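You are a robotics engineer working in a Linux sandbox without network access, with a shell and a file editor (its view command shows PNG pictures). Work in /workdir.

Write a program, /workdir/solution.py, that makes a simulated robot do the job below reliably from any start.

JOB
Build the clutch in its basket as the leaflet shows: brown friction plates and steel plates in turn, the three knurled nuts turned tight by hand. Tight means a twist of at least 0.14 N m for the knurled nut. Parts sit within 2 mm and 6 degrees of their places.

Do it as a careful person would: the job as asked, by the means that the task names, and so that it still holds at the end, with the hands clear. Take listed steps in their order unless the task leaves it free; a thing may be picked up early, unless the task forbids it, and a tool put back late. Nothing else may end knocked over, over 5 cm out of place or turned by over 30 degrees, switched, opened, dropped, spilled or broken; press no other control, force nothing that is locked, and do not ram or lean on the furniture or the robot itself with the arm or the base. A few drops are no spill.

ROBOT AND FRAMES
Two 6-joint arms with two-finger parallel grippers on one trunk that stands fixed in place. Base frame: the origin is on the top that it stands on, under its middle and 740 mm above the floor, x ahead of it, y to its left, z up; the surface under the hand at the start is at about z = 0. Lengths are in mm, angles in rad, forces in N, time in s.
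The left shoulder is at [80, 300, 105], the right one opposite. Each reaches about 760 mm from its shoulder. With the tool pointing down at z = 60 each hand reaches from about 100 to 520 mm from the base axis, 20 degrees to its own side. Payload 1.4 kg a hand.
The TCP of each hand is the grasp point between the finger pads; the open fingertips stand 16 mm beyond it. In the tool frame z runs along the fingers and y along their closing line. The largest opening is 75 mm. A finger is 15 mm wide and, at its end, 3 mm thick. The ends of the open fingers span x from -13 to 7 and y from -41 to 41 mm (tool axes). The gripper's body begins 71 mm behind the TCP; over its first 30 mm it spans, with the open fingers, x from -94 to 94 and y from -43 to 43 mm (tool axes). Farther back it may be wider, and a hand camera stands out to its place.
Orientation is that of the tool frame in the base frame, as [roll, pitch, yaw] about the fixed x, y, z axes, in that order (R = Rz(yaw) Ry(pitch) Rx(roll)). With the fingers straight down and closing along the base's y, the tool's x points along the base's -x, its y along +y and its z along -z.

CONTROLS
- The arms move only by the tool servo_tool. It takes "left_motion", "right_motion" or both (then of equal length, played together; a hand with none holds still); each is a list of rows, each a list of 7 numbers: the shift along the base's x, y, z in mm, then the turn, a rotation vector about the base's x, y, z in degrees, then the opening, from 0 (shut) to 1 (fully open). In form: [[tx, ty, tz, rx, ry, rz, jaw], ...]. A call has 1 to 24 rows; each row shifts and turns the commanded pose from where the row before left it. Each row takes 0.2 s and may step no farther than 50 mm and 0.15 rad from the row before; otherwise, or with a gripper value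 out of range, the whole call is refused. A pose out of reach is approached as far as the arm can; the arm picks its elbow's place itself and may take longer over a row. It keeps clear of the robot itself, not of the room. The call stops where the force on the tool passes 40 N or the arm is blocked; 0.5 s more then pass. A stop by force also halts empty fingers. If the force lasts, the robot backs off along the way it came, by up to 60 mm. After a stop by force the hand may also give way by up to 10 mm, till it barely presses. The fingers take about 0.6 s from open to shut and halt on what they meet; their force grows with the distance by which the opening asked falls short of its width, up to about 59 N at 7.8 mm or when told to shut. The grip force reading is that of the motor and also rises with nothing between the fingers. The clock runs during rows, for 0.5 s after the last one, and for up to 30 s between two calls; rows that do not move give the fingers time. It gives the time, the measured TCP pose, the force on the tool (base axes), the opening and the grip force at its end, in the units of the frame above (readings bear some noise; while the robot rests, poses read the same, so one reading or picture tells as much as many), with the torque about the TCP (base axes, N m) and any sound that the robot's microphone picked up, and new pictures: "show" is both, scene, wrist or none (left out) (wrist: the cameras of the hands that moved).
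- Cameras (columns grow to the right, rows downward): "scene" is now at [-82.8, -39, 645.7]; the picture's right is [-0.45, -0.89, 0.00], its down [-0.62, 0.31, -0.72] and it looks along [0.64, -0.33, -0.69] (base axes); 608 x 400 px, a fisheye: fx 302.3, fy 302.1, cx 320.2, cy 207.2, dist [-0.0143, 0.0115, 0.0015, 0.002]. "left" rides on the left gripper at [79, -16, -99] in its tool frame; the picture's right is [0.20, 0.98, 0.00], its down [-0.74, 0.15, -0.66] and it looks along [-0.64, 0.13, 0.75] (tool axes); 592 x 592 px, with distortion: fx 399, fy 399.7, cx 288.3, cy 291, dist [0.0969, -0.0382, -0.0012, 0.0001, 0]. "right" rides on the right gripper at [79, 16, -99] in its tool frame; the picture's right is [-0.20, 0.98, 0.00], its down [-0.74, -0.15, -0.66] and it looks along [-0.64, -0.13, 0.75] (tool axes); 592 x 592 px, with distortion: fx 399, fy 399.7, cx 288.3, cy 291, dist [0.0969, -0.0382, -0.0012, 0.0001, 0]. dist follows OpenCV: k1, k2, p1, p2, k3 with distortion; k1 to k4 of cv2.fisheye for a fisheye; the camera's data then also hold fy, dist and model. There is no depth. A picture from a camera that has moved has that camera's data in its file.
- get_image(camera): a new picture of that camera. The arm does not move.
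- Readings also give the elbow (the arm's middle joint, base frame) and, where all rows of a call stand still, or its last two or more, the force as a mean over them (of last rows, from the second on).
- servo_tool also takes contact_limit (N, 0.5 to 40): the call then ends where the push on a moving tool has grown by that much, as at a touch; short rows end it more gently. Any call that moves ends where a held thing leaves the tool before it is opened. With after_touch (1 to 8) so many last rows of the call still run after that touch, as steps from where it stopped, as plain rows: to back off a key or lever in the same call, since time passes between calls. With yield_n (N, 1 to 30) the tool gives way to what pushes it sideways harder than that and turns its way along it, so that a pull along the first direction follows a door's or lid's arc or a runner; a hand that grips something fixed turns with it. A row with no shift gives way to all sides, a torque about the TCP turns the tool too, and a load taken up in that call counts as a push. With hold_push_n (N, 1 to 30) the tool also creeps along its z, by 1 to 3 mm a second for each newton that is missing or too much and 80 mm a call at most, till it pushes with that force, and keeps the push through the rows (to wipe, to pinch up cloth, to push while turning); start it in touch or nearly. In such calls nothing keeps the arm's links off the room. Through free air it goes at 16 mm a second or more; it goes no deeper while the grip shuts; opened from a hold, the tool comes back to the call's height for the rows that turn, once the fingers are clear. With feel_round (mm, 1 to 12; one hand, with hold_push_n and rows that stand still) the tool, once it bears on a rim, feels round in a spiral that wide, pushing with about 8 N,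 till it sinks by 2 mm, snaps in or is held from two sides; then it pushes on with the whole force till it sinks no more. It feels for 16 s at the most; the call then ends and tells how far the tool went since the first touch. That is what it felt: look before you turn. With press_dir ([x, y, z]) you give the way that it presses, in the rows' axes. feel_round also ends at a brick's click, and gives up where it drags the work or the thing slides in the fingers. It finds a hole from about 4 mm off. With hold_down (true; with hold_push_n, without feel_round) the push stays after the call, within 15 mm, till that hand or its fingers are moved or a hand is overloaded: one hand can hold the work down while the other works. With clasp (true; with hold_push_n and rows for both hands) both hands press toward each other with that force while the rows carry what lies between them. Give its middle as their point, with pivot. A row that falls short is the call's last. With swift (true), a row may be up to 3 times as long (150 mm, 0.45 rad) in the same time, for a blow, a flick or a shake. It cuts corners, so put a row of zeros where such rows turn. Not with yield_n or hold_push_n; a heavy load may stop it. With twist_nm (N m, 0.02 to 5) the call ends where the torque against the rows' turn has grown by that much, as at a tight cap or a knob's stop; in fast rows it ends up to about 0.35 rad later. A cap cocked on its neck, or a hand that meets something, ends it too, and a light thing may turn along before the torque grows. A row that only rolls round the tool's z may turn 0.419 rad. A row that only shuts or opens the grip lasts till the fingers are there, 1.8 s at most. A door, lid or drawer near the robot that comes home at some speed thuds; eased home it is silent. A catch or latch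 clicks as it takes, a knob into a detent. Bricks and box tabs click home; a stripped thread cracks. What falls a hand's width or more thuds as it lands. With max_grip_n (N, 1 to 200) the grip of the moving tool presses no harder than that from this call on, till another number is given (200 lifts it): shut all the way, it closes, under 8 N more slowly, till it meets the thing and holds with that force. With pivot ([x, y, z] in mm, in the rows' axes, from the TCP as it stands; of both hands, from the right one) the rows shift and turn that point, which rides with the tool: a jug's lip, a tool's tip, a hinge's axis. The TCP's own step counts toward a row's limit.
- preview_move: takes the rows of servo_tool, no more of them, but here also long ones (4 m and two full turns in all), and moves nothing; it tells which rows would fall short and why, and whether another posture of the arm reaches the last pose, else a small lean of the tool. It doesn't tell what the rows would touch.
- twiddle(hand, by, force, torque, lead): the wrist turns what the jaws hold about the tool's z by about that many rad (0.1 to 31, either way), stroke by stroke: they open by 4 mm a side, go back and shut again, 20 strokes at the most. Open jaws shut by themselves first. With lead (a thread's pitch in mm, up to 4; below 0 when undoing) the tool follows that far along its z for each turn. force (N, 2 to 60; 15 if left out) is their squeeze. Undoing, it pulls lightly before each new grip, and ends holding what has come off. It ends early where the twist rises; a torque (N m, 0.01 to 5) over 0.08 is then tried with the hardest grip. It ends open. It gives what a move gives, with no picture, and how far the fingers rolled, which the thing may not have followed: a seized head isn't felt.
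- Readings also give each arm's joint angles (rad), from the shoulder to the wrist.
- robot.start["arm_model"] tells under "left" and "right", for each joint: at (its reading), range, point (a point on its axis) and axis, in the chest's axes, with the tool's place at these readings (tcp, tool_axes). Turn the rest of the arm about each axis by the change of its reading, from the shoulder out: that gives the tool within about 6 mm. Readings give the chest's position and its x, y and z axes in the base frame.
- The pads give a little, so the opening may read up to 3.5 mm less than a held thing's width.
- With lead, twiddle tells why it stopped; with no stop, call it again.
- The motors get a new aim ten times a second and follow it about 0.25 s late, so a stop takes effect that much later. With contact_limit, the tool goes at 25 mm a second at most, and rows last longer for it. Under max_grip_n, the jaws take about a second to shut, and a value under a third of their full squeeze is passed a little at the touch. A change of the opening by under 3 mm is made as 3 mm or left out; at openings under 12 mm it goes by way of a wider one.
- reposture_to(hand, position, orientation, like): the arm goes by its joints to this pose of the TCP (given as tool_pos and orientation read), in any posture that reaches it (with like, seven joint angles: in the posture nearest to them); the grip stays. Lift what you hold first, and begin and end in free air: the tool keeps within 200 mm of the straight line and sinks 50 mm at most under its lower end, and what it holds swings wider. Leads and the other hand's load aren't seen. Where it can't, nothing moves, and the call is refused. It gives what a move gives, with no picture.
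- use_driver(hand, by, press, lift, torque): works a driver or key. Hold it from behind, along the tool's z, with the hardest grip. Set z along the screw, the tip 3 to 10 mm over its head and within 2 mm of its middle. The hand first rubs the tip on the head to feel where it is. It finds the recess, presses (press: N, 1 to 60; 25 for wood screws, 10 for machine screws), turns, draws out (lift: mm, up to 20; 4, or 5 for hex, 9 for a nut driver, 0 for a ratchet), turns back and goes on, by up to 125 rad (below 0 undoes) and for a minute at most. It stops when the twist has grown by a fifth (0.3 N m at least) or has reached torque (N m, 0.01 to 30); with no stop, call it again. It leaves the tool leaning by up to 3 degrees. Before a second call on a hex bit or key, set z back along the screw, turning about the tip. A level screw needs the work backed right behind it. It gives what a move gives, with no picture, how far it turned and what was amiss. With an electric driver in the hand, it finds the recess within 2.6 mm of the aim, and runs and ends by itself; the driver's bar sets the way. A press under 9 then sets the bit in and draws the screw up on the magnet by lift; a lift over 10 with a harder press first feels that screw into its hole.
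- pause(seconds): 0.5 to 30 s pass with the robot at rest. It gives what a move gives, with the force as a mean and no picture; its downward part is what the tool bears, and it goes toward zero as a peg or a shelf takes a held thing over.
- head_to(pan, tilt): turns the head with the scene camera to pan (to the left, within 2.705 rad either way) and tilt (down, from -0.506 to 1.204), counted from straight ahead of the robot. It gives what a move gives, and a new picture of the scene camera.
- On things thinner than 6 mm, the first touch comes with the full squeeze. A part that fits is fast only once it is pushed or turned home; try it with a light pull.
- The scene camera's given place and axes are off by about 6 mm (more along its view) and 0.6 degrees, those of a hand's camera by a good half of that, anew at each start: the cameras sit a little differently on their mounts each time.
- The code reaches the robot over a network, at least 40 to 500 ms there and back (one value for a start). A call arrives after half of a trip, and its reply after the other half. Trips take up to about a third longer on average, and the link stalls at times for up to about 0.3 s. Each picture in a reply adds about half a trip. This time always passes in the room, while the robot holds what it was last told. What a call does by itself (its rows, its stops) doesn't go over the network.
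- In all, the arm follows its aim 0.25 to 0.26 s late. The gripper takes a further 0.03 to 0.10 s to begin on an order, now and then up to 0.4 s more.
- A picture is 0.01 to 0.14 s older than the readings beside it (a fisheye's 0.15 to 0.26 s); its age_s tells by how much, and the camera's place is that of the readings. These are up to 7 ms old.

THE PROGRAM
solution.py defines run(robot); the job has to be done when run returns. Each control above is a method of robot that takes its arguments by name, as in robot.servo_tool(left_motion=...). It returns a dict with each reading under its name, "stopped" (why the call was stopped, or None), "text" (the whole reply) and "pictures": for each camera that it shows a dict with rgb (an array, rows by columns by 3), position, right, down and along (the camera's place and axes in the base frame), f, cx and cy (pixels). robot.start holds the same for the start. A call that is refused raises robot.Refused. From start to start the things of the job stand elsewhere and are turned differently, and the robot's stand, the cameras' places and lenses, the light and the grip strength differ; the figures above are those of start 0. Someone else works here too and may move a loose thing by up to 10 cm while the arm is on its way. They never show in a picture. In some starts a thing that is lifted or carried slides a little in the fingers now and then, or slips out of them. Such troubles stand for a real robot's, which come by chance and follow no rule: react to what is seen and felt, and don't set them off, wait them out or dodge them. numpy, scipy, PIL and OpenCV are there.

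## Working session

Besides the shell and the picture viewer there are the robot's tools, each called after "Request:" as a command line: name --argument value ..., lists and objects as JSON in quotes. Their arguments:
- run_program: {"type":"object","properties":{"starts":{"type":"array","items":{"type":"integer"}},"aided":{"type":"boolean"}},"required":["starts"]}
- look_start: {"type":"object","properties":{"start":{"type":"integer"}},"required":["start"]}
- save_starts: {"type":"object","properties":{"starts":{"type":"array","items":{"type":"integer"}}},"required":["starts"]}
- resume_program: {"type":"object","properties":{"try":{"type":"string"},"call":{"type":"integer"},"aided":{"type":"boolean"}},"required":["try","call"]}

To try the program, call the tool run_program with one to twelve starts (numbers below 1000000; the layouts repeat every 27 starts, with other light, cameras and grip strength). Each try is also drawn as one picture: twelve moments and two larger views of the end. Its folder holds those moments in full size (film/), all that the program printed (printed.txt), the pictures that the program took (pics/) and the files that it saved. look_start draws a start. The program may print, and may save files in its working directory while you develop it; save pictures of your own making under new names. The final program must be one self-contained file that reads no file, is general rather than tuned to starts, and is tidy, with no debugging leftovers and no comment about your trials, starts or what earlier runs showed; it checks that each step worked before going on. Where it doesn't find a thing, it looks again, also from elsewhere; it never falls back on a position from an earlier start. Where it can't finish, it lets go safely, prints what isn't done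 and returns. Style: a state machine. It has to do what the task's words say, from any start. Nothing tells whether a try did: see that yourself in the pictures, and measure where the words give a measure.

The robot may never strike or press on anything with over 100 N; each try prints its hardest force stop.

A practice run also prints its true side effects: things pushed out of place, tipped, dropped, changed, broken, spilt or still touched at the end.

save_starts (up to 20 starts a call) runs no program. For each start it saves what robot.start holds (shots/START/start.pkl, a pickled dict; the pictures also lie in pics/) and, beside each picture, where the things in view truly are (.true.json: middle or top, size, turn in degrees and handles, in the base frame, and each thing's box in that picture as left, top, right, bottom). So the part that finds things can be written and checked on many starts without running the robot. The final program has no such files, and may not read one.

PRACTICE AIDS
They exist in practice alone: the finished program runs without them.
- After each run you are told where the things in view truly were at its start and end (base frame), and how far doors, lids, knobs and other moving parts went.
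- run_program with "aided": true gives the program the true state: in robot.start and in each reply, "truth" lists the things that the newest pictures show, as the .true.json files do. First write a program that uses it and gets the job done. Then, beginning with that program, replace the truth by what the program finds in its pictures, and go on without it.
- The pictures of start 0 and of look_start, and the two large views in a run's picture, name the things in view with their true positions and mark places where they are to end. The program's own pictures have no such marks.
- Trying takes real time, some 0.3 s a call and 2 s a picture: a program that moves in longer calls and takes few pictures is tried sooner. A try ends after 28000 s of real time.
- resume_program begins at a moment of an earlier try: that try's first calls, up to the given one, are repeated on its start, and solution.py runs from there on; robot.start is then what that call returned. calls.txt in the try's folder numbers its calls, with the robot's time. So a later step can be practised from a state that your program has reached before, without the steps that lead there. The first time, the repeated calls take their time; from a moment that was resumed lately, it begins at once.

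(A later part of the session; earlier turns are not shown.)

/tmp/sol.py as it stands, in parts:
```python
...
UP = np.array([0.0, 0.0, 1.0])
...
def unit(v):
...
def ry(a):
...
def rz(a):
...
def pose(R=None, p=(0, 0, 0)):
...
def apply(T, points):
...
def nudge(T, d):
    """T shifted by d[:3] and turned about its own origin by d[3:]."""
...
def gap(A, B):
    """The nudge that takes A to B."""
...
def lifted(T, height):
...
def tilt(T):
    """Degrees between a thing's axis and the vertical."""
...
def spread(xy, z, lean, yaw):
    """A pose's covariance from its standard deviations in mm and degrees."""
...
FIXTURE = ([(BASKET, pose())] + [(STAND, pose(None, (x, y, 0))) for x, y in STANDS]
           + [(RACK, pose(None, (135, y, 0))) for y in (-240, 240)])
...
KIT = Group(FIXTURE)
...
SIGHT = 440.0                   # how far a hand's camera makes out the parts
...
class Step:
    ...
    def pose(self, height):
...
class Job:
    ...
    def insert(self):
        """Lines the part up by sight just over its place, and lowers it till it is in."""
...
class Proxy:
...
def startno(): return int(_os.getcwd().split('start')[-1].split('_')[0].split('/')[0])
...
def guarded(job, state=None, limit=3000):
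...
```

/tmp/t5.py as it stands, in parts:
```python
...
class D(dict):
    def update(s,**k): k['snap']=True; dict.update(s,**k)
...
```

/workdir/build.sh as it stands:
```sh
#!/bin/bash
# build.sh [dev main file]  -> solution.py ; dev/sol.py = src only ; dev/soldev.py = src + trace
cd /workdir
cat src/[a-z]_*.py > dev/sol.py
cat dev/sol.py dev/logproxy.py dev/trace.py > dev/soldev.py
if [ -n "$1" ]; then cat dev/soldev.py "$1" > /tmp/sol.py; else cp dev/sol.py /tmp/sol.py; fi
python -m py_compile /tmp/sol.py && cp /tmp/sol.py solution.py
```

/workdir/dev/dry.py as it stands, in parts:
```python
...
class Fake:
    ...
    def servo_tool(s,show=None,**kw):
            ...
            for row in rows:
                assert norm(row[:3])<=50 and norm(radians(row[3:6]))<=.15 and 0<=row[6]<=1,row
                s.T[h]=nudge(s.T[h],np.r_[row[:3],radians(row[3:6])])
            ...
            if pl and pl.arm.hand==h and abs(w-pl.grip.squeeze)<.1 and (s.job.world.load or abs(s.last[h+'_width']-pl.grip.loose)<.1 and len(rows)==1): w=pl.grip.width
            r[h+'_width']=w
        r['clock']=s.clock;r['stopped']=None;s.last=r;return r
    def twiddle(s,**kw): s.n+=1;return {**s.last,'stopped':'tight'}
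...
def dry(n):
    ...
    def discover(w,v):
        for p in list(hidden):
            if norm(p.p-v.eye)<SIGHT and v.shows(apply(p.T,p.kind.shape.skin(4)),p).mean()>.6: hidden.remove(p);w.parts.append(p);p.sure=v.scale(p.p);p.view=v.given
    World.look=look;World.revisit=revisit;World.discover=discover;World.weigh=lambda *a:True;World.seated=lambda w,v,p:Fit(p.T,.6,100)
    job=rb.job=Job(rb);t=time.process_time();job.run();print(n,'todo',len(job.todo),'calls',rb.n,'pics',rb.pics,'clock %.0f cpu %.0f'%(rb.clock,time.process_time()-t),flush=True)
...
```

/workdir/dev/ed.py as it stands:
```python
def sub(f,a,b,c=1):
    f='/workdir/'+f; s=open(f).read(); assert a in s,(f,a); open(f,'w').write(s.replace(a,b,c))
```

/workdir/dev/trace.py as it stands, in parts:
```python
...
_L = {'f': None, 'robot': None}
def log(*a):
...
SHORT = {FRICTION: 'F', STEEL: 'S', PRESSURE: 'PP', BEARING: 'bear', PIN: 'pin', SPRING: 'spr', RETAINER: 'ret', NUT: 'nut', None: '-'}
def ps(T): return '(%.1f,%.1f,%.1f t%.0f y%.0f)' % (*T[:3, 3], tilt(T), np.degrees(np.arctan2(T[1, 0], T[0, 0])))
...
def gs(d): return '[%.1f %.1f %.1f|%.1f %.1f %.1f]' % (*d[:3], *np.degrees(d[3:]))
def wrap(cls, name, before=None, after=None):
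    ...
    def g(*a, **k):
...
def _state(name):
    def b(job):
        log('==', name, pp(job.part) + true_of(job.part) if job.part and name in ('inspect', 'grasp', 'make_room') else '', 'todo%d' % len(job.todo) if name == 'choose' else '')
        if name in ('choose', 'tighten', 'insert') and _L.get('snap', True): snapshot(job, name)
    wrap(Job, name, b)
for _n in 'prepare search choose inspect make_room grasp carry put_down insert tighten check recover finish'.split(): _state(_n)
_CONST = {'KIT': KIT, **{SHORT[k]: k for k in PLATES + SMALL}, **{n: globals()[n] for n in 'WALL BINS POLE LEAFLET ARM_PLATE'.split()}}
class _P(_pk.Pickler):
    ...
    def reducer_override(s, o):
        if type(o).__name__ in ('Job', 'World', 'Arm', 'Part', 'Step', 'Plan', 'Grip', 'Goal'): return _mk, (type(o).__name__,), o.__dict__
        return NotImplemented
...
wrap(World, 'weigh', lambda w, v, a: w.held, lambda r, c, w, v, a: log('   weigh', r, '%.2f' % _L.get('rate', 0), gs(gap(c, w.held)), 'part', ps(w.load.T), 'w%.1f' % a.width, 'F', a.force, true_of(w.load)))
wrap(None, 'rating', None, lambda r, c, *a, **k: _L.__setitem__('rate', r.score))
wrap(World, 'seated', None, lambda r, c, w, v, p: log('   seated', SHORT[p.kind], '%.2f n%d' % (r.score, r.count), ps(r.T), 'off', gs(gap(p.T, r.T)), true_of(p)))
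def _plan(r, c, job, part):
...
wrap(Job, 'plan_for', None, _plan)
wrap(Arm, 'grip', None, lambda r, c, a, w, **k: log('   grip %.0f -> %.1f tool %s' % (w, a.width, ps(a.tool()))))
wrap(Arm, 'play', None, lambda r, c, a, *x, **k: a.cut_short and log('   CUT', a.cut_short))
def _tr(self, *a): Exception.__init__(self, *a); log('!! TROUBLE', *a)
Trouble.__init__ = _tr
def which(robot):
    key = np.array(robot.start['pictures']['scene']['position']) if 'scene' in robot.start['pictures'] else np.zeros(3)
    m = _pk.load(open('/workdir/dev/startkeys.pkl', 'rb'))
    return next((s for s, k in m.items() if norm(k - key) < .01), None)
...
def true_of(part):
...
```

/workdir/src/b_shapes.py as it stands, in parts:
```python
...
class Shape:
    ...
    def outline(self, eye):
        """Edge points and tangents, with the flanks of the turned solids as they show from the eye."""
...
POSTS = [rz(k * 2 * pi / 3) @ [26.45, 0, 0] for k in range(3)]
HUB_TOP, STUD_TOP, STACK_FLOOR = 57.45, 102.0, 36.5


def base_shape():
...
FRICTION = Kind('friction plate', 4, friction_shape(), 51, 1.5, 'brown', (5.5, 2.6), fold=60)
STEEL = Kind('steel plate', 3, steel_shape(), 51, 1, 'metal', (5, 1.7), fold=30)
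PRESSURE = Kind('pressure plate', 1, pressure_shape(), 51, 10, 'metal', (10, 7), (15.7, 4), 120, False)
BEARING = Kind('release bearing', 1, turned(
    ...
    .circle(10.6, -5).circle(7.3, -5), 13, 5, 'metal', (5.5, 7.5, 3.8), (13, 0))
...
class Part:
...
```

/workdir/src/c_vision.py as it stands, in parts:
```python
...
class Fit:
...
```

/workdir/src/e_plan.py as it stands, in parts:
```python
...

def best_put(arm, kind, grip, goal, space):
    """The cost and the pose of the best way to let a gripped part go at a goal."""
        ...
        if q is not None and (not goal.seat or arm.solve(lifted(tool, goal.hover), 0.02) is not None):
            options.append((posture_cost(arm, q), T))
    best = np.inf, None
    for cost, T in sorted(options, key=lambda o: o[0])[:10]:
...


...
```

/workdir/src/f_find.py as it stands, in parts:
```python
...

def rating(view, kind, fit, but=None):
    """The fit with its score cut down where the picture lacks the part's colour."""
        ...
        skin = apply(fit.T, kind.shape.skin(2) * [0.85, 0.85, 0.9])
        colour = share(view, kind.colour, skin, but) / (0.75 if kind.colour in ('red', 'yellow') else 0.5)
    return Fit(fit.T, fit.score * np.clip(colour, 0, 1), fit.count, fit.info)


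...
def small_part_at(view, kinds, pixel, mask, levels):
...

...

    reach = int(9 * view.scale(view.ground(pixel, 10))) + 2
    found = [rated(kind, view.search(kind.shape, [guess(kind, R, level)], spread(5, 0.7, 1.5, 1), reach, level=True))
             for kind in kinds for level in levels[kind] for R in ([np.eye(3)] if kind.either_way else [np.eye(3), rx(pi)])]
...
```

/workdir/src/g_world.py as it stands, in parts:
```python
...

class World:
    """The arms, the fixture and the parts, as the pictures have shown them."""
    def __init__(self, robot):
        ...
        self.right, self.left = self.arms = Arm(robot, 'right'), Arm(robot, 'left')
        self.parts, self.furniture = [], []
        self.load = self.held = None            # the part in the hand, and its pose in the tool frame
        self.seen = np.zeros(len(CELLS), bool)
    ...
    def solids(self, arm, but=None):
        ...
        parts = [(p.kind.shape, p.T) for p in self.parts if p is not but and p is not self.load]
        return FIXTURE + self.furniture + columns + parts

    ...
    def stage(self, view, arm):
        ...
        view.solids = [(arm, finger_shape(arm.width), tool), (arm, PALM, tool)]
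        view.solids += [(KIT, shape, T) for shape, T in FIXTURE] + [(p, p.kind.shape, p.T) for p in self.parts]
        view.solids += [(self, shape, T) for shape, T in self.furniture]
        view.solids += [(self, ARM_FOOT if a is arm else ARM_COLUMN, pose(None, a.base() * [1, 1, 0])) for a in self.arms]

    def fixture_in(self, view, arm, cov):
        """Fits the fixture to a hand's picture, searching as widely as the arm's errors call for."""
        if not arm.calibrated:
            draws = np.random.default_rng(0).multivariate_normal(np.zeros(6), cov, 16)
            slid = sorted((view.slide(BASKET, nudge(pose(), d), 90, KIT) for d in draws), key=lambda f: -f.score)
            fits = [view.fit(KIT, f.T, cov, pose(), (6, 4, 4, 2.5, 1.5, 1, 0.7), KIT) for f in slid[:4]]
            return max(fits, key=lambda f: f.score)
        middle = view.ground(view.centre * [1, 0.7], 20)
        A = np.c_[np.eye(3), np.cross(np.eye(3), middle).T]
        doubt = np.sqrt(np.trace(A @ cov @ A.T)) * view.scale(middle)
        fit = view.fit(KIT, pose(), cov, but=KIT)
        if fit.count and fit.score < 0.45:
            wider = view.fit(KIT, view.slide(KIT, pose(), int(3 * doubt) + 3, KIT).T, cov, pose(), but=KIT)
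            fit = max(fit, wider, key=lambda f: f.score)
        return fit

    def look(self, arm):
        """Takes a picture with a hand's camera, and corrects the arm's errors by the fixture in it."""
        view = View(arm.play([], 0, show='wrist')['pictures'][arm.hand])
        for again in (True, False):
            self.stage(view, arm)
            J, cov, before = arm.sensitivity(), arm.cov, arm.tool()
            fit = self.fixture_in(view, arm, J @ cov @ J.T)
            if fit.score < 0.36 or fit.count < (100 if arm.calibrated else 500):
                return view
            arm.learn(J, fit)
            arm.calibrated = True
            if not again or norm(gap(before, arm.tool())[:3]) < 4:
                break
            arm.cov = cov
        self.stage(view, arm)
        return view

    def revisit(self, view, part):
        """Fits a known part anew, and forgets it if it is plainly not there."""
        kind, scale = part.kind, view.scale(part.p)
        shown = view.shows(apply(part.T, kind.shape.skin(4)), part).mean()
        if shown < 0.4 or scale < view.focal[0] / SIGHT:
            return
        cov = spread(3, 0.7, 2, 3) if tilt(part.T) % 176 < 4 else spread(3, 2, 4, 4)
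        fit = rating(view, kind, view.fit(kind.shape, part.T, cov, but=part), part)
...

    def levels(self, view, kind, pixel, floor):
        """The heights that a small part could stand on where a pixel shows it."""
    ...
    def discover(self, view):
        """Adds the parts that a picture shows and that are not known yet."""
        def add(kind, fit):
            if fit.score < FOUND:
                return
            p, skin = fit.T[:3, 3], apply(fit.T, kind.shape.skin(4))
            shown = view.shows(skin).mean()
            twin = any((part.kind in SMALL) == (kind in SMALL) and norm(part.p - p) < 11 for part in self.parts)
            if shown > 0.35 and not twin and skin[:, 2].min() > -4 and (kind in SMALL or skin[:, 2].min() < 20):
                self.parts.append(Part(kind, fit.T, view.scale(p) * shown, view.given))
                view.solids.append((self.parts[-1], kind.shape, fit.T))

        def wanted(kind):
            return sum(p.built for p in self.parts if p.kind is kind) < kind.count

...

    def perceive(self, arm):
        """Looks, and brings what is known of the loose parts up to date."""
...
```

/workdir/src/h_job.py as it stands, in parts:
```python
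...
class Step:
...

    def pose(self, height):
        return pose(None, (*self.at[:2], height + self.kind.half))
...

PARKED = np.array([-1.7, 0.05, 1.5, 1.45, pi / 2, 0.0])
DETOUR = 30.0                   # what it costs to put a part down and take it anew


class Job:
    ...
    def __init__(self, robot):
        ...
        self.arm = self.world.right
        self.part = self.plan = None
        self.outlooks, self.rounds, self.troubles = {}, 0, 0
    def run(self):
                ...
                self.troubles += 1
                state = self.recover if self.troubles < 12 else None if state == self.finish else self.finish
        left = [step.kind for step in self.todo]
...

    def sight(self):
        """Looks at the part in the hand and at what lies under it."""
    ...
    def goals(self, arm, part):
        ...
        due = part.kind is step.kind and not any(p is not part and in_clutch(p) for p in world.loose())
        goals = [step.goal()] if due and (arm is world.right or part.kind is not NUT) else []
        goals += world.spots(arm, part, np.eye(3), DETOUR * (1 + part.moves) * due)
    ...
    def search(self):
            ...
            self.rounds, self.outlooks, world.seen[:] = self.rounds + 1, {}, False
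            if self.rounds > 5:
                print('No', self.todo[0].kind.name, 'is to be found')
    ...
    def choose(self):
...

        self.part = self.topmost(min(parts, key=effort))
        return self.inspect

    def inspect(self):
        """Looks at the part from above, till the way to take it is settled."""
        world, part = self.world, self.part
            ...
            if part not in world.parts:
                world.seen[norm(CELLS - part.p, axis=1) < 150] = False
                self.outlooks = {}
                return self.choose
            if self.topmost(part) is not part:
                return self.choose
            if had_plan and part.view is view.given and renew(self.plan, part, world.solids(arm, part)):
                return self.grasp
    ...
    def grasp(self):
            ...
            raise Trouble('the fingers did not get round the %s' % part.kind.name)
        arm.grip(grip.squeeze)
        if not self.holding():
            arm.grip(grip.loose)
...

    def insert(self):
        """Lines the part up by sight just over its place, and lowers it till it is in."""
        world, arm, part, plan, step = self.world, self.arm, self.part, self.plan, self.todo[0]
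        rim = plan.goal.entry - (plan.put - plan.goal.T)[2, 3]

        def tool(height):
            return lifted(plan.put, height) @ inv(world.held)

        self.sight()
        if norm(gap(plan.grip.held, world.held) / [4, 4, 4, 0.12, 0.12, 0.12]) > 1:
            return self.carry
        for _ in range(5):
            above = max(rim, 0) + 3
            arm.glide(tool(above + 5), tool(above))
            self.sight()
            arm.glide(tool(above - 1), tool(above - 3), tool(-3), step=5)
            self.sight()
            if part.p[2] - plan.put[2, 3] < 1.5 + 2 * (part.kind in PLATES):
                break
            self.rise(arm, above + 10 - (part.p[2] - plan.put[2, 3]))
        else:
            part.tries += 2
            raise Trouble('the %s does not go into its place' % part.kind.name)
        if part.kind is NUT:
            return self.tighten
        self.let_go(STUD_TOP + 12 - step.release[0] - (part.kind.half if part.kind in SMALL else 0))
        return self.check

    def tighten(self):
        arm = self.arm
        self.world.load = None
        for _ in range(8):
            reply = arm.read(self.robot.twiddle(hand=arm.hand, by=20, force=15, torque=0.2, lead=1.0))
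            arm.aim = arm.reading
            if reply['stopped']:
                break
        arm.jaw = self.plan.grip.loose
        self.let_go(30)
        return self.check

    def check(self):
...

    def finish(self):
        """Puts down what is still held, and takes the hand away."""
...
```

```bash
cd /workdir && cat > /tmp/e2.py <<'EOF'
import sys; sys.path.insert(0,'/workdir/dev')
from ed import sub
f='src/g_world.py'
sub(f,'''        self.parts, self.furniture = [], []
''','''        self.fixture, self.furniture, self.parts = Fixture(), [], []
        self.ghosts = []                        # parts that have turned out to be none
''')
sub(f,'return FIXTURE + self.furniture','return self.fixture.members + self.furniture')
sub(f,"""        view.solids += [(KIT, shape, T) for shape, T in FIXTURE] + [(p, p.kind.shape, p.T) for p in self.parts]
""","""        view.solids += [(self.fixture, shape, T) for shape, T in self.fixture.members]
        view.solids += [(part, part.kind.shape, part.T) for part in self.parts]
""")
s=open('/workdir/'+f).read()
i,j=s.index('    def fixture_in('),s.index('    def levels(')
s=s[:i]+'''    def fixture_in(self, view, arm, cov):
        """Fits the fixture to a hand's picture, searching as widely as the arm's errors call for."""
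        own = self.fixture
        if not arm.calibrated:
            draws = np.random.default_rng(0).multivariate_normal(np.zeros(6), cov, 16)
            slid = sorted((view.slide(own, nudge(pose(), d), 90, own) for d in draws), key=lambda f: -f.score)
            fits = [view.fit(own, f.T, cov, pose(), (6, 4, 4, 2.5, 1.5, 1, 0.7), own) for f in slid[:4]]
            return max(fits, key=lambda f: f.score)
        middle = view.ground(view.centre * [1, 0.7], 20)
        A = np.c_[np.eye(3), np.cross(np.eye(3), middle).T]
        doubt = np.sqrt(np.trace(A @ cov @ A.T)) * view.scale(middle)
        fit = view.fit(own, pose(), cov, but=own)
        if fit.count and fit.score < 0.45:
            wider = view.fit(own, view.slide(own, pose(), int(3 * doubt) + 3, own).T, cov, pose(), but=own)
            fit = max(fit, wider, key=lambda f: f.score)
        return fit

    def follow_basket(self, view):
        """Notes how the basket has turned on its base, with all that is built into it."""
        own = self.fixture
        fit = view.fit(BASKET, own.basket, spread(0.5, 0.3, 0.2, 2), but=own)
        if fit.score > 0.4 and fit.count > 250:
            turn = pose(rz(gap(own.basket, fit.T)[5]))
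            own.basket = turn @ own.basket
            for part in self.parts:
                part.T = turn @ part.T if part.built else part.T

    def look(self, arm):
        """Takes a picture with a hand's camera, and corrects the arm's errors by the fixture in it."""
        view = View(arm.play([], 0, show='wrist')['pictures'][arm.hand])
        for again in (True, False):
            self.stage(view, arm)
            J, cov, before = arm.sensitivity(), arm.cov, arm.tool()
            fit = self.fixture_in(view, arm, J @ cov @ J.T)
            if fit.score < 0.36 or fit.count < (100 if arm.calibrated else 500):
                return view
            arm.learn(J, fit)
            arm.calibrated = True
            if not again or norm(gap(before, arm.tool())[:3]) < 4:
                break
            arm.cov = cov
        self.stage(view, arm)
        if view.scale(HUB_TOP * UP) > 1.5:
            self.follow_basket(view)
            self.stage(view, arm)
        return view

    def revisit(self, view, part):
        """Fits a known part anew, and forgets it if it is plainly not there."""
        kind, scale = part.kind, view.scale(part.p)
        shown = view.shows(apply(part.T, kind.shape.skin(4)), part).mean()
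        if shown < 0.4 or scale < view.focal[0] / SIGHT:
            return
        level = tilt(part.T) % 176 < 4
        cov = spread(3, 0.1, 0.5, 3) if level and kind in SMALL else spread(3, 0.7, 2, 3) if level else spread(3, 2, 4, 4)
        fit = refit(view, part, cov)
        if fit.score < FOUND + 0.1:
            wider = rating(view, kind, view.search(kind.shape, [part.T], cov, int(7 * scale), part, True), part)
            fit = max(fit, wider, key=lambda f: f.score)
        closer = scale * shown > 1.25 * part.sure
        if fit.score > FOUND + (0.08 if closer and shown > 0.7 else 0):
            if scale * shown > 0.75 * part.sure:
                part.T, part.sure, part.score = fit.T, scale * shown, fit.score
            part.view = view.given
        elif shown > 0.7 and (scale * shown > 0.6 * part.sure or fit.score < 0.15):
            self.parts.remove(part)
        view.solids = [s for s in view.solids if s[0] is not part] + [(part, kind.shape, part.T)] * (part in self.parts)

'''+s[j:]
i,j=s.index('        def add(kind, fit):'),s.index('        def wanted(kind):')
s=s[:i]+'''        def add(kind, fit):
            if fit.score < FOUND + 0.07 * (kind.colour in ('grey', 'metal') and kind in SMALL and tilt(fit.T) % 170 > 10):
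                return
            p, skin = fit.T[:3, 3], apply(fit.T, kind.shape.skin(4))
            shown = view.shows(skin).mean()
            rivals = self.parts + [ghost for ghost in self.ghosts if ghost.kind is kind]
            twin = any((part.kind in SMALL) == (kind in SMALL) and norm(part.p - p) < 11 for part in rivals)
            if shown > 0.35 and not twin and skin[:, 2].min() > -4 and (kind in SMALL or skin[:, 2].min() < 20):
                self.parts.append(Part(kind, fit.T, view.scale(p) * shown, view.given, fit.score))
                view.solids.append((self.parts[-1], kind.shape, fit.T))

'''+s[j:]
i=s.index('    def perceive(')
s=s[:i]+'''    def weed(self):
        """Where more parts of a kind seem to lie about than there are, drops those that fit poorly."""
        for kind in PLATES + SMALL:
            loose = sorted(self.loose(kind), key=lambda p: -p.score)
            accounted = sum(p.kind is kind for p in self.parts) - len(loose)
            for part in loose[max(kind.count - accounted, 0):]:
                if part.score < FOUND + 0.12:
                    self.parts.remove(part)

    def perceive(self, arm):
        """Looks, and brings what is known of the loose parts up to date."""
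        view = self.look(arm)
        for part in sorted(self.loose(), key=lambda p: -p.p[2]):
            self.revisit(view, part)
        self.discover(view)
        self.weed()
        near = norm(CELLS - view.eye, axis=1) < SIGHT - 50
        near[near] = view.framed(view.project(CELLS[near]), 25)
        view.solids = [s for s in view.solids if s[1] not in (STAND, RACK, FRICTION.shape, STEEL.shape)]
        self.seen[near] |= view.shows(CELLS[near])
        return view

    def forget(self, part, radius):
        """Gives a part up, and with it what was known of the bench round it."""
        self.parts = [p for p in self.parts if p is not part]
        self.seen[norm((CELLS - part.p)[:, :2], axis=1) < radius] = False

    def weigh(self, view, arm):
        """Finds how the part lies in the fingers; tells whether it is there."""
        part, tool = self.load, arm.tool()
        frame = np.kron(np.eye(2), tool[:3, :3])
        sizes = [2, 1.2, 2, 3, 5, 3] if part.kind in PLATES else [2, 0.5, 2, 2, 6, 2]
        cov = frame @ np.diag(np.r_[sizes[:3], radians(sizes[3:])] ** 2) @ frame.T
        fit = refit(view, part, cov)
        if fit.score < 0.55:
            pad = pose(None, (0, 0, 12))
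            guesses = [tool @ pad @ pose(ry(radians(a))) @ inv(pad) @ self.held for a in (0, -8, 8, -17, 17, -28, 28, -42, 42)]
            wider = rating(view, part.kind, view.search(part.kind.shape, guesses, cov, 28, but=part), part)
            fit = wider if wider.score > fit.score + 0.04 else fit
        if fit.score > 0.33:
            part.T, self.held = fit.T, inv(tool) @ fit.T
        return fit.score > 0.33

    def seated(self, view, part, seat):
        """Fits a part that has been let go over its seat."""
        part.T, cov = seat, spread(1.5, 2, 2, 3)
        fit = refit(view, part, cov)
        for height in (-3, 3, 7, 12, 18) if fit.score < 0.55 or not sits(fit.T, seat) else ():
            other = rating(view, part.kind, view.fit(part.kind.shape, lifted(seat, height), cov, but=part), part)
            fit = other if other.score > fit.score + 0.04 else fit
        return fit
'''
s=s.replace('''class World:''','''def refit(view, part, cov):
    """Fits a part near its known pose; a fit from farther off counts only if it is clearly better."""
    best = Fit(part.T)
    for sigmas in ((1.5, 1, 0.7), (3, 2, 1.5, 1, 0.7), (6, 4, 2.5, 1.5, 1, 0.7)):
        fit = rating(view, part.kind, view.fit(part.kind.shape, part.T, cov, sigmas=sigmas, but=part), part)
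        if fit.score > best.score + 0.015:
            best = fit
    return best


def sits(T, seat):
    return norm((T - seat)[:2, 3]) < 2 and abs(T[2, 3] - seat[2, 3]) < 1.7 and tilt(T) < 4.5


class World:''')
open('/workdir/'+f,'w').write(s)
sub('src/f_find.py','''        colour = share(view, kind.colour, skin, but) / (0.75 if kind.colour in ('red', 'yellow') else 0.5)
''','''        colour = share(view, kind.colour, skin, but) / 0.5
        if kind.colour in ('red', 'yellow'):
            colour = min(colour / 1.5, 1) - share(view, kind.colour, fringe(view, kind, fit.T), but)
''')
sub('src/f_find.py','''def rating(view''','''def fringe(view, kind, T):
    """Points just outside a part's outline."""
    skin = apply(T, kind.shape.skin(2))
    hull = view.project(skin)
    hull = hull[ConvexHull(hull).vertices]
    along = np.r_[0, np.cumsum(norm(np.roll(hull, -1, 0) - hull, axis=1))]
    uv = np.c_[[np.interp(np.linspace(0, along[-1], 60), along, np.r_[c, c[0]]) for c in hull.T]].T
    uv += unit(uv - uv.mean(0)) * (2.5 + view.scale(T[:3, 3]))
    return view.eye + view.rays(uv) * norm(T[:3, 3] - view.eye)


def rating(view''')
sub('dev/trace.py',"_CONST = {'KIT': KIT, **{","_CONST = {**{")
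sub('dev/trace.py',"('Job', 'World',","('Job', 'Fixture', 'World',")
sub('dev/trace.py',"lambda r, c, w, v, p: log('   seated', SHORT[p.kind], '%.2f n%d' % (r.score, r.count), ps(r.T), 'off', gs(gap(p.T, r.T)), true_of(p))","lambda r, c, w, v, p, seat: log('   seated', SHORT[p.kind], '%.2f n%d' % (r.score, r.count), ps(r.T), 'off', gs(gap(seat, r.T)), true_of(p), 'turn %.1f' % np.degrees(gap(pose(), w.fixture.basket)[5]))")
sub('dev/trace.py',"wrap(None, 'rating', None, lambda r, c, *a, **k: _L.__setitem__('rate', r.score))","wrap(None, 'refit', None, lambda r, c, *a, **k: _L.__setitem__('rate', r.score))")
EOF
python /tmp/e2.py; ./build.sh; ls /tmp/views
```

```text
009_start1.pkl
012_start0.pkl
012_start1.pkl
012_start11.pkl
012_start12.pkl
012_start14.pkl
012_start15.pkl
012_start16.pkl
012_start19.pkl
012_start23.pkl
012_start4.pkl
012_start8.pkl
012_start9.pkl
```

```bash
cd /workdir && cat > /tmp/e3.py <<'EOF'
import sys; sys.path.insert(0,'/workdir/dev')
from ed import sub
sub('src/f_find.py','spread(5, 0.7, 1.5, 1), reach, level=True))','spread(5, 0.15, 0.7, 1), reach, level=True))')
# ---- planning for the nut
f='src/e_plan.py'
sub(f,'''def best_put(arm''','''def screwing(arm, nut, held, step=0.1):
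    """Joint readings, step rad apart, that screw a held nut down from its pose as far as the arm can turn it."""
    path, back = [], inv(held)
    for a in np.arange(0, 4.3, step):
        q = arm.solve(nut @ pose(rz(-a), (0, 0, -PITCH * a / (2 * pi))) @ back, 0.05)
        if q is None or (path and abs(q[5] - path[-1][5]) > 1):
            break
        path.append(q)
    return path


def best_put(arm''')
sub(f,'''            options.append((posture_cost(arm, q), T))
''','''            short = max(12 - len(screwing(arm, T, grip.held, 0.25)), 0) if goal.seat and kind is NUT else 0
            options.append((posture_cost(arm, q) + 0.3 * short ** 2, T))
''')
sub('src/b_shapes.py','''HUB_TOP, STUD_TOP, STACK_FLOOR = 57.45, 102.0, 36.5
''','''HUB_TOP, STUD_TOP, STACK_FLOOR = 57.45, 102.0, 36.5
PITCH = 1.0                     # of the studs' thread
''')
f='src/h_job.py'
s=open('/workdir/'+f).read()
i,j=s.index('    def pose(self, height):'),s.index('PARKED =')
s=s[:i]+'''    def pose(self, basket, height=None):
        return basket @ pose(None, (*self.at[:2], (height or self.floor) + self.kind.half))

    def goal(self, basket):
        low, high = self.release
        return Goal(self.pose(basket, low), self.rim - low, STUD_TOP + 12 - low, high - low, seat=True)


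def leaflet_steps():
    middle, steps, z = np.zeros(2), [], STACK_FLOOR
    for kind in [FRICTION, STEEL] * 3 + [FRICTION]:
        steps.append(Step(kind, middle, z, 62, (59.5, 65)))
        z += 2 * kind.half
    steps.append(Step(PRESSURE, middle, z, STUD_TOP, (z, z + 12)))
    steps.append(Step(BEARING, middle, z + 15, z + 20, (z + 15, z + 18.5)))
    steps.append(Step(PIN, middle, z + 16.1, z + 25, (z + 16.1, z + 21)))
    steps += [Step(SPRING, post, z + 6, STUD_TOP, (z + 6, z + 20)) for post in POSTS]
    steps += [Step(RETAINER, post, z + 34, STUD_TOP, (z + 34, z + 39)) for post in POSTS]
    steps += [Step(NUT, post, z + 38.3, STUD_TOP, (STUD_TOP - 1.7,) * 2) for post in POSTS]
    return steps


'''+s[j:]
s=s.replace("DETOUR = 30.0                   # what it costs to put a part down and take it anew\n","""DETOUR = 30.0                   # what it costs to put a part down and take it anew
NUT_FREE = 36.0                 # the opening at which the fingers turn freely round a nut
""")
s=s.replace("goals = [step.goal()] if","goals = [step.goal(world.fixture.basket)] if")
s=s.replace("self.troubles < 12","self.troubles < 25")
s=s.replace('''                world.seen[norm(CELLS - part.p, axis=1) < 150] = False
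                self.outlooks = {}
                return self.choose
''','''                return self.miss(part, 150)
''')
s=s.replace('''    def sight(self):''','''    def miss(self, part, radius):
        """A part is not where it was thought to be, and has to be looked for."""
        self.world.forget(part, radius)
        self.outlooks = {}
        return self.choose

    def sight(self):''')
s=s.replace('''            if self.rounds > 5:''','''            world.ghosts = []
            if self.rounds > 5:''')
s=s.replace('''        self.part = self.topmost(min(parts, key=effort))
''','''        self.part = self.topmost(min(parts, key=effort))
        if self.part.tries >= 4:
            world.ghosts.append(self.part)
            return self.miss(self.part, 0)
''')
s=s.replace('''        arm.grip(grip.squeeze)
''','''        arm.grip(grip.squeeze, max_grip_n=200)
''')
i,j=s.index('    def insert(self):'),s.index('    def finish(self):')
s=s[:i]+'''    def insert(self):
        """Lines the part up by sight just over its place, and lowers it till it is in."""
        world, arm, part, plan = self.world, self.arm, self.part, self.plan
        above = max(plan.goal.entry - (plan.put - plan.goal.T)[2, 3], 0) + 3
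        dropped = part.kind in (FRICTION, STEEL)

        def tool(height):
            basket = world.fixture.basket @ inv(plan.basket)
            return lifted(basket @ plan.put, height) @ inv(world.held)

        self.sight()
        if norm(gap(plan.grip.held, world.held) / [4, 4, 4, 0.12, 0.12, 0.12]) > 1:
            part.slides += 1
            return self.carry
        for _ in range(5):
            arm.glide(tool(above + 5), tool(above))
            self.sight()
            arm.glide(tool(above - 1), tool(above - 3), tool(-1.5 if dropped else -3), step=5)
            if dropped and not self.holding():
                break
            self.sight()
            off = gap(tool(0) @ world.held, part.T)
            if off[2] < (3.5 if part.kind in PLATES else 1.5) and norm(off[:2]) < (1.1 if part.kind is NUT else 1.8):
                break
            self.rise(arm, above + 10 - off[2])
        else:
            part.tries += 2
            raise Trouble('the %s does not go into its place' % part.kind.name)
        if part.kind is NUT:
            return self.start_thread
        self.let_go(STUD_TOP + 12 - self.todo[0].release[0] - (part.kind.half if part.kind in SMALL else 0))
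        return self.check

    def start_thread(self):
        """Turns the nut onto its thread with the grip that has brought it."""
        world, arm = self.world, self.arm
        arm.play(screwing(arm, arm.tool(arm.angles(arm.aim)) @ world.held, world.held), 0, twist_nm=0.2)
        self.part.T = arm.tool() @ world.held
        arm.grip(NUT_FREE)
        world.load = None
        self.rise(arm, 10)
        return self.tighten

    def nut_height(self):
        """Sees how high the nut stands on its stud."""
        world, part = self.world, self.part
        part.T = lifted(self.todo[0].pose(world.fixture.basket), 0)
        view = world.look(self.arm)

    def tighten(self):
        return self.check

    def check(self):
        """Sees whether the part sits in its place; if not, it counts as loose again."""
        world, arm, part, step = self.world, self.arm, self.part, self.todo[0]
        best = Fit(part.T)
        for rolls in (None, (0, 30, -30), (70, -70, 45, -45)):
            if rolls and not self.turn_to(arm, step.pose(world.fixture.basket)[:3, 3], 190, rolls):
                continue
            part.T = step.pose(world.fixture.basket)
            view = world.look(arm)
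            seat = step.pose(world.fixture.basket)
            fit = world.seated(view, part, seat)
            part.T, part.sure, part.view, part.score = fit.T, view.scale(part.p), view.given, fit.score
            if fit.score > FOUND and sits(fit.T, seat):
                part.built, self.troubles = True, 0
                self.todo.pop(0)
                return self.choose
            best = max(best, fit, key=lambda f: f.score)
        print('The %s does not sit in its place' % part.kind.name)
        self.troubles += 1
        part.T = best.T
        return self.choose if best.score > FOUND else self.miss(part, 250)

    def recover(self):
        """Gets the hand clear. A part that is still in it goes on its way; one that has left it is looked for."""
        world, arm = self.world, self.arm
        if not world.furniture or arm.mount is None:
            return self.prepare
        part, over_basket = world.load, norm(arm.tool()[:2, 3]) < 70
        if arm.tool()[2, 3] < STUD_TOP + 40:
            self.rise(arm, STUD_TOP + 25 - arm.tool()[2, 3] if over_basket else HOVER)
        if part and self.holding():
            world.weigh(world.look(arm), arm)
            return self.carry
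        if not part:
            return self.choose
        world.load, part.T = None, arm.tool() @ world.held
        if over_basket and part.kind is self.todo[0].kind:
            return self.check
        self.miss(part, 250)
        return self.survey

'''+s[j:]
open('/workdir/'+f,'w').write(s)
EOF
python /tmp/e3.py; grep -n "def nut_height" src/h_job.py
```

```text
350:    def nut_height(self):
```

```bash
cd /workdir && cat > /tmp/e4.py <<'EOF'
import sys; sys.path.insert(0,'/workdir/dev')
from ed import sub
f='src/h_job.py'
sub(f,'''        dropped = part.kind in (FRICTION, STEEL)

        def tool(height):
            basket = world.fixture.basket @ inv(plan.basket)
            return lifted(basket @ plan.put, height) @ inv(world.held)
''','''        put, dropped = inv(world.fixture.basket) @ plan.put, part.kind in (FRICTION, STEEL)

        def tool(height):
            return lifted(world.fixture.basket @ put, height) @ inv(world.held)
''')
sub(f,'''            part.slides += 1
            return self.carry
''','''            raise Trouble('the %s has slid in the fingers' % part.kind.name)
''')
s=open('/workdir/'+f).read()
i,j=s.index('    def nut_height(self):'),s.index('    def finish(self):')
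s=s[:i]+'''    def stroke(self, height, force, twist, fine=False):
        """Grips the nut anew and turns it; gives how far it has gone down, and whether the twist has ended the stroke."""
        arm, (held, turn) = self.arm, self.hold
        nut = self.todo[0].pose(self.world.fixture.basket, height) @ turn
        path = screwing(arm, nut, held, 0.3)
        arm.play([q for q in path[::-1] if q[5] < arm.q[5] - 0.05] or path[:1], swift=True)
        arm.grip(0, max_grip_n=force)
        gripped, roll = abs(arm.width - 2 * NUT.radius) < 4, arm.q[5]
        if gripped:
            arm.play(screwing(arm, nut, held, 0.05)[1:23] if fine else path[1:], 0, swift=not fine, twist_nm=twist)
        stopped, turned = arm.cut_short, arm.q[5] - roll
        arm.grip(NUT_FREE, max_grip_n=200)
        if not gripped or (stopped and 'torque' not in stopped):
            raise Trouble('the nut could not be turned')
        return PITCH * turned / (2 * pi), bool(stopped)

    def nut_height(self, height):
        """Sees how high the nut, thought to be at a height, stands on its stud."""
        world, part, step = self.world, self.part, self.todo[0]
        part.T = step.pose(world.fixture.basket, height)
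        fit = refit(world.look(self.arm), part, spread(0.4, 2, 0.7, 1))
        if fit.score < 0.33:
            raise Trouble('the nut is not to be seen on its stud')
        part.T = fit.T
        return part.p[2] - NUT.half

    def run_down(self):
        """Turns the nut down with light, long strokes till it meets its retainer."""
        world, arm, step = self.world, self.world.right, self.todo[0]
        height = self.part.p[2] - NUT.half
        nut = step.pose(world.fixture.basket, height)
        self.engage(arm)
        self.hold, arm.jaw = widest_stroke(arm, nut), NUT_FREE
        q = min(screwing(arm, nut @ self.hold[1], self.hold[0]), key=lambda q: abs(q[5] - arm.q[5]))
        if norm(gap(arm.tool(q), arm.tool())[:2]) > 12:
            self.travel(arm, raised(arm, q, 25))
        arm.glide(lifted(arm.tool(q), 6), arm.tool(q))
        height, idle = self.nut_height(height), 0
        while idle < 3:
            gone, stopped = 0.0, False
            for _ in range(8):
                if not stopped and gone < np.clip(height - step.floor + 0.5, 1, 2.6):
                    down, stopped = self.stroke(height - gone, 12, 0.1)
                    gone += down
            before, height = height, self.nut_height(height - gone)
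            if height < step.floor + 1.5 and (stopped or before - height < 0.4):
                return self.tighten
            idle += before - height < 0.4
        self.part.tries += 1
        raise Trouble('the nut does not run down its stud')

    def tighten(self):
        """Turns the nut on with a firm grip till the twist is well over what is asked."""
        for force in np.linspace(30, 44, 10):
            if self.stroke(self.part.p[2] - NUT.half, force, 1.5 * TIGHT, fine=True)[1]:
                self.rise(self.arm, 25)
                return self.done
        self.part.tries += 1
        raise Trouble('the nut does not get tight')

    def check(self):
        """Sees whether the part sits in its place; if not, it counts as loose again."""
        world, arm, part, step = self.world, self.arm, self.part, self.todo[0]
        best = Fit(part.T)
        for rolls in (None, (0, 30, -30), (70, -70, 45, -45)):
            part.T = step.pose(world.fixture.basket)
            if rolls and not self.turn_to(arm, part.p, 190, rolls):
                continue
            view = world.look(arm)
            seat = step.pose(world.fixture.basket)
            fit = world.seated(view, part, seat)
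            part.T, part.sure, part.view, part.score = fit.T, view.scale(part.p), view.given, fit.score
            if fit.score > FOUND and sits(fit.T, seat):
                return self.done
            best = max(best, fit, key=lambda f: f.score)
        part.T, part.tries = best.T, part.tries + 1
        if best.score < FOUND:
            self.miss(part, 250)
        raise Trouble('the %s does not sit in its place' % part.kind.name)

    def done(self):
        self.part.built, self.troubles = True, 0
        self.todo.pop(0)
        return self.choose

    def recover(self):
        """Gets the hand clear. A part that is still in it goes on its way; one that has left it is looked for."""
        world, arm = self.world, self.arm
        if not world.furniture or arm.mount is None:
            return self.prepare
        part, tool = world.load, arm.tool()
        over_basket, holds = norm(tool[:2, 3]) < 75, part and self.holding()
        lowest = (tool @ world.held)[2, 3] - part.kind.half if holds else tool[2, 3] - 16
        if lowest < (STUD_TOP + 8 if over_basket else 35):
            self.rise(arm, STUD_TOP + 14 - lowest if over_basket else HOVER)
        if not part:
            return self.choose
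        if holds and self.holding():
            world.weigh(world.look(arm), arm)
            return self.carry
        world.load, part.T = None, tool @ world.held
        if over_basket and part.kind is self.todo[0].kind and part.kind is not NUT:
            return self.check
        self.miss(part, 250)
        return self.survey

'''+s[j:]
s=s.replace('''        self.rise(arm, 10)
        return self.tighten''','''        self.rise(arm, 10)
        return self.run_down''')
s=s.replace('''            if self.topmost(part) is not part:
                return self.choose
''','''            seat = self.todo[0].pose(world.fixture.basket)
            if part.kind is NUT is self.todo[0].kind and part.tries < 3 and sits(part.T, seat, 9):
                return self.run_down
            if part.kind is self.todo[0].kind and sits(part.T, seat):
                return self.check
            if self.topmost(part) is not part:
                return self.choose
''')
s=s.replace("self.part = self.plan = None","self.part = self.plan = self.hold = None")
s=s.replace("NUT_FREE = 36.0 ","TIGHT = 0.14                    # N m\nNUT_FREE = 36.0 ")
open('/workdir/'+f,'w').write(s)
sub('src/g_world.py','''def sits(T, seat):
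    return norm((T - seat)[:2, 3]) < 2 and abs(T[2, 3] - seat[2, 3]) < 1.7 and tilt(T) < 4.5''','''def sits(T, seat, proud=1.7):
    return norm((T - seat)[:2, 3]) < 2 and -1.7 < T[2, 3] - seat[2, 3] < proud and tilt(T) < 4.5''')
sub('src/e_plan.py','''def best_put(arm''','''def widest_stroke(arm, nut):
    """The grip on a nut and the turn to begin with that let the arm turn it farthest at a time."""
    options = product([g for g in GRIPS[NUT] if g.slant < 16 and not g.cost], [pose(rz(a)) for a in np.arange(0, 2 * pi, 0.15)])
    grip, turn = max(options, key=lambda o: len(screwing(arm, nut @ o[1], o[0].held, 0.15)) - o[0].slant / 4)
    return lifted(grip.held, -1.5), turn


def best_put(arm''')
sub('dev/trace.py',"insert tighten check recover finish","insert start_thread run_down tighten check recover finish")
sub('dev/trace.py',"if name in ('choose', 'tighten', 'insert')","if name in ('choose', 'run_down', 'insert', 'check', 'recover')")
sub('dev/trace.py',"def _tr(self","""wrap(Job, 'stroke', None, lambda r, c, j, *a, **k: log('   stroke', np.round(a, 2), 'deg %.0f' % (r[0] * 360), r[1], 'tw %.2f' % _L.get('tw', 0), _L.get('F'), _L.get('err')))
def _tw(r, c, a, *x, **k):
    if 'twist_nm' in k: _L.update(tw=a.twist, F=a.force, err=gs(gap(a.reading, a.chain(x[0][-1])[1])) if x[0] else '')
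wrap(Arm, 'play', None, _tw)
wrap(Job, 'nut_height', None, lambda r, c, j, h: log('   nut_height %.1f -> %.1f' % (h, r), '%.2f' % _L.get('rate', 0), ps(j.part.T), true_of(j.part), 'turn %.1f' % np.degrees(gap(pose(), j.world.fixture.basket)[5])))
def _tr(self""")
sub('dev/trace.py',"lambda r, c, a, w, **k: log('   grip","lambda r, c, a, w, **k: (w != NUT_FREE and k.get('max_grip_n', 200) == 200) and log('   grip")
sub('dev/dry.py',"World.seated=lambda w,v,p:Fit(p.T,.6,100)","World.seated=lambda w,v,p,s:Fit(s,.6,100)\n    def nh(j,h): j.part.T=j.todo[0].pose(pose(),max(h,92.8));return max(h,92.8)\n    Job.nut_height=nh")
sub('dev/dry.py',"assert norm(row[:3])<=50 and norm(radians(row[3:6]))<=.15 and","assert norm(row[:3])<=50 and norm(radians(row[3:6]))<=(.45 if kw.get('swift') else .15) and")
sub('dev/dry.py',"            r[h+'_width']=w\n","            if kw.get('max_grip_n',200)<200 or kw.get('twist_nm'): w=19\n            r[h+'_width']=w\n")
sub('dev/dry.py',"r['stopped']=None;","r['stopped']='torque' if kw.get('twist_nm',0)>.205 else None;")
sub('dev/dry.py',"p.sure=v.scale(p.p);p.view=v.given\n","p.sure=v.scale(p.p);p.view=v.given;p.score=.6\n")
EOF
python /tmp/e4.py; ./build.sh; python dev/dry.py 13 4 2>&1 | tail; grep -h "stroke\|nut_h\|TROUB" /tmp/dry13.txt | head -20;  grep -h "stroke\|nut_h\|TROUB" /tmp/dry4.txt | cut -c1-70| sed -n '1,3p;20,22p;38,40p'
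```

```text
13 todo 0 calls 517 pics 140 clock 935 cpu 23
4 todo 0 calls 507 pics 133 clock 908 cpu 28
#349 t575 c24    stroke [96.85 12.    0.1 ] deg 207 False tw 0.00 [ 0.7 -0.2 -0.1] [0.0 0.0 0.0|0.0 0.0 -0.0]
#353 t584 c24    stroke [96.28 12.    0.1 ] deg 207 False tw 0.00 [ 0.7 -0.2 -0.1] [0.0 0.0 0.0|0.0 -0.0 -0.0]
#357 t592 c24    stroke [95.7 12.   0.1] deg 207 False tw 0.00 [ 0.7 -0.2 -0.1] [0.0 0.0 0.0|0.0 0.0 -0.0]
#361 t601 c24    stroke [95.13 12.    0.1 ] deg 207 False tw 0.00 [ 0.7 -0.2 -0.1] [0.0 0.0 0.0|0.0 0.0 -0.0]
#365 t610 c24    stroke [94.55 12.    0.1 ] deg 207 False tw 0.00 [ 0.7 -0.2 -0.1] [0.0 0.0 0.0|0.0 0.0 -0.0]
#369 t619 c24    stroke [93.98 12.    0.1 ] deg 207 False tw 0.00 [ 0.7 -0.2 -0.1] [0.0 0.0 0.0|0.0 -0.0 -0.0]
#373 t628 c24    stroke [93.4 12.   0.1] deg 207 False tw 0.00 [ 0.7 -0.2 -0.1] [0.0 0.0 0.0|0.0 0.0 -0.0]
#377 t636 c24    stroke [92.83 12.    0.1 ] deg 207 False tw 0.00 [ 0.7 -0.2 -0.1] [0.0 0.0 0.0|0.0 0.0 -0.0]
#381 t645 c24    stroke [92.8 12.   0.1] deg 207 False tw 0.00 [ 0.7 -0.2 -0.1] [0.0 0.0 0.0|0.0 -0.0 -0.0]
#385 t654 c24    stroke [92.22 12.    0.1 ] deg 207 False tw 0.00 [ 0.7 -0.2 -0.1] [0.0 0.0 0.0|0.0 0.0 -0.0]
#389 t665 c24    stroke [92.8  30.    0.21] deg 61 True tw 0.00 [ 0.7 -0.2 -0.1] [0.0 0.0 0.0|0.0 0.0 0.0]
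#412 t707 c24    stroke [96.84 12.    0.1 ] deg 206 False tw 0.00 [ 0.7 -0.2 -0.1] [0.0 0.0 0.0|0.0 0.0 -0.0]
#416 t715 c24    stroke [96.27 12.    0.1 ] deg 206 False tw 0.00 [ 0.7 -0.2 -0.1] [0.0 0.0 0.0|0.0 -0.0 -0.0]
#420 t724 c24    stroke [95.69 12.    0.1 ] deg 206 False tw 0.00 [ 0.7 -0.2 -0.1] [0.0 0.0 0.0|-0.0 0.0 -0.0]
#424 t733 c24    stroke [95.12 12.    0.1 ] deg 206 False tw 0.00 [ 0.7 -0.2 -0.1] [0.0 0.0 0.0|0.0 0.0 -0.0]
#428 t742 c24    stroke [94.55 12.    0.1 ] deg 206 False tw 0.00 [ 0.7 -0.2 -0.1] [0.0 0.0 0.0|0.0 -0.0 -0.0]
#432 t751 c24    stroke [93.98 12.    0.1 ] deg 206 False tw 0.00 [ 0.7 -0.2 -0.1] [0.0 0.0 0.0|-0.0 0.0 -0.0]
#436 t759 c24    stroke [93.41 12.    0.1 ] deg 206 False tw 0.00 [ 0.7 -0.2 -0.1] [0.0 0.0 0.0|0.0 0.0 -0.0]
#440 t768 c24    stroke [92.84 12.    0.1 ] deg 206 False tw 0.00 [ 0.7 -0.2 -0.1] [0.0 0.0 0.0|-0.0 0.0 -0.0]
#444 t777 c24    stroke [92.8 12.   0.1] deg 206 False tw 0.00 [ 0.7 -0.2 -0.1] [0.0 0.0 0.0|-0.0 0.0 -0.0]
#321 t521 c52    stroke [96.63 12.    0.1 ] deg 210 False tw -0.01 [-0
#325 t530 c52    stroke [96.05 12.    0.1 ] deg 210 False tw -0.01 [-0
#329 t539 c52    stroke [95.46 12.    0.1 ] deg 210 False tw -0.01 [-0
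#417 t726 c53    stroke [92.46 12.    0.1 ] deg 209 False tw -0.01 [-0
#421 t735 c53    stroke [92.8 12.   0.1] deg 209 False tw -0.01 [-0.1 
#425 t744 c53    stroke [92.22 12.    0.1 ] deg 209 False tw -0.01 [-0
```

```bash
cd /workdir && sed -i 's/return lifted(grip.held, -1.5), turn/return lifted(grip.held, 1.5), turn/' src/e_plan.py && cat > dev/m_full.py <<'EOF'
def run(robot):
    robot = _L['robot'] = Proxy(robot); log('start', startno()); guarded(Job(robot), limit=2200)
EOF
./build.sh dev/m_full.py; (python dev/ptest.py 0 1 11 12 14 15 > /tmp/p1.txt 2>&1 & python dev/ptest.py 16 19 23 4 8 9 > /tmp/p2.txt 2>&1; wait); cat /tmp/p1.txt /tmp/p2.txt | cut -c1-420
```

```text
Traceback (most recent call last):
  File "/workdir/dev/ptest.py", line 45, in <module>
    for n in sys.argv[1:]: test(n if 'start' in n else f'012_start{n}')
                           ~~~~^^^^^^^^^^^^^^^^^^^^^^^^^^^^^^^^^^^^^^^^
  File "/workdir/dev/ptest.py", line 40, in test
    view=w.perceive(use(v));V.append(view)
  File "/workdir/dev/soldev.py", line 2251, in g
    r = f(*a, **k)
  File "/workdir/dev/soldev.py", line 1694, in perceive
    self.discover(view)
    ~~~~~~~~~~~~~^^^^^^
  File "/workdir/dev/soldev.py", line 1672, in discover
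    add(*plate_at(view, p))
    ~~~^^^^^^^^^^^^^^^^^^^^
  File "/workdir/dev/soldev.py", line 1656, in add
    if fit.score < FOUND + 0.07 * (kind.colour in ('grey', 'metal') and kind in SMALL and tilt(fit.T) % 170 > 10):
                                   ^^^^^^^^^^^
AttributeError: 'NoneType' object has no attribute 'colour'
Traceback (most recent call last):
  File "/workdir/dev/ptest.py", line 45, in <module>
    for n in sys.argv[1:]: test(n if 'start' in n else f'012_start{n}')
                           ~~~~^^^^^^^^^^^^^^^^^^^^^^^^^^^^^^^^^^^^^^^^
  File "/workdir/dev/ptest.py", line 40, in test
    view=w.perceive(use(v));V.append(view)
  File "/workdir/dev/soldev.py", line 2251, in g
    r = f(*a, **k)
  File "/workdir/dev/soldev.py", line 1694, in perceive
    self.discover(view)
    ~~~~~~~~~~~~~^^^^^^
  File "/workdir/dev/soldev.py", line 1672, in discover
    add(*plate_at(view, p))
    ~~~^^^^^^^^^^^^^^^^^^^^
  File "/workdir/dev/soldev.py", line 1656, in add
    if fit.score < FOUND + 0.07 * (kind.colour in ('grey', 'metal') and kind in SMALL and tilt(fit.T) % 170 > 10):
                                   ^^^^^^^^^^^
AttributeError: 'NoneType' object has no attribute 'colour'
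```

```bash
cd /workdir && python - <<'EOF'
import sys; sys.path.insert(0,'/workdir/dev')
from ed import sub
sub('src/g_world.py',"(kind.colour in ('grey', 'metal') and kind in SMALL and tilt(fit.T) % 170 > 10)","(kind in (BEARING, PIN, RETAINER) and tilt(fit.T) % 170 > 10)")
EOF
./build.sh dev/m_full.py; (python dev/ptest.py 0 1 11 12 14 15 > /tmp/p1.txt 2>&1 & python dev/ptest.py 16 19 23 4 8 9 > /tmp/p2.txt 2>&1; wait); cat /tmp/p1.txt /tmp/p2.txt | cut -c1-420
```

```text
0 2.1s/pic MISS  | BAD  | EXTRA pin(123,-435,10 t0)
1 2.9s/pic MISS S(30,-165,13 t0) ret(135,165,22 t0) | BAD spr(251,378,14 t0) off [-6.  4. -0.] t0 | EXTRA pin(132,-23,9 t0)
11 1.5s/pic MISS  | BAD pin(94,-349,7 t90) off [-8.  1.  4.] t17 | EXTRA 
12 1.9s/pic MISS F(-109,-168,26 t27) S(30,-165,13 t0) nut(43,-138,12 t73) | BAD  | EXTRA 
14 2.2s/pic MISS bear(-279,-127,5 t0) | BAD  | EXTRA nut(88,-92,7 t0)
15 1.9s/pic MISS S(-110,-305,13 t0) bear(-13,-202,13 t54) | BAD  | EXTRA S(244,-436,27 t25)
16 3.5s/pic MISS  | BAD bear(-144,-257,13 t52) off [-5. -2. -1.] t59 | EXTRA pin(-63,-149,7 t86) nut(132,-10,6 t0) nut(182,-110,6 t1)
19 2.2s/pic MISS pin(174,-359,7 t90) | BAD  | EXTRA 
23 2.2s/pic MISS ret(135,115,22 t0) ret(135,165,22 t0) | BAD spr(175,451,14 t0) off [ -6. -11.   6.] t21 spr(257,359,14 t0) off [-7. -6.  4.] t22 ret(135,215,22 t0) off [-10.  -8.   8.] t90 | EXTRA 
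4 2.1s/pic MISS  | BAD bear(-88,-164,14 t31) off [ 1. -3. -4.] t29 | EXTRA nut(115,-106,19 t0) pin(-42,-432,9 t0)
8 1.4s/pic MISS  | BAD  | EXTRA 
9 2.2s/pic MISS bear(114,44,5 t0) ret(135,165,22 t0) | BAD spr(251,258,14 t0) off [-10.  -4.   4.] t30 spr(267,430,14 t0) off [-5.  4. -0.] t0 | EXTRA ret(118,44,2 t1) pin(64,-417,9 t0)
```

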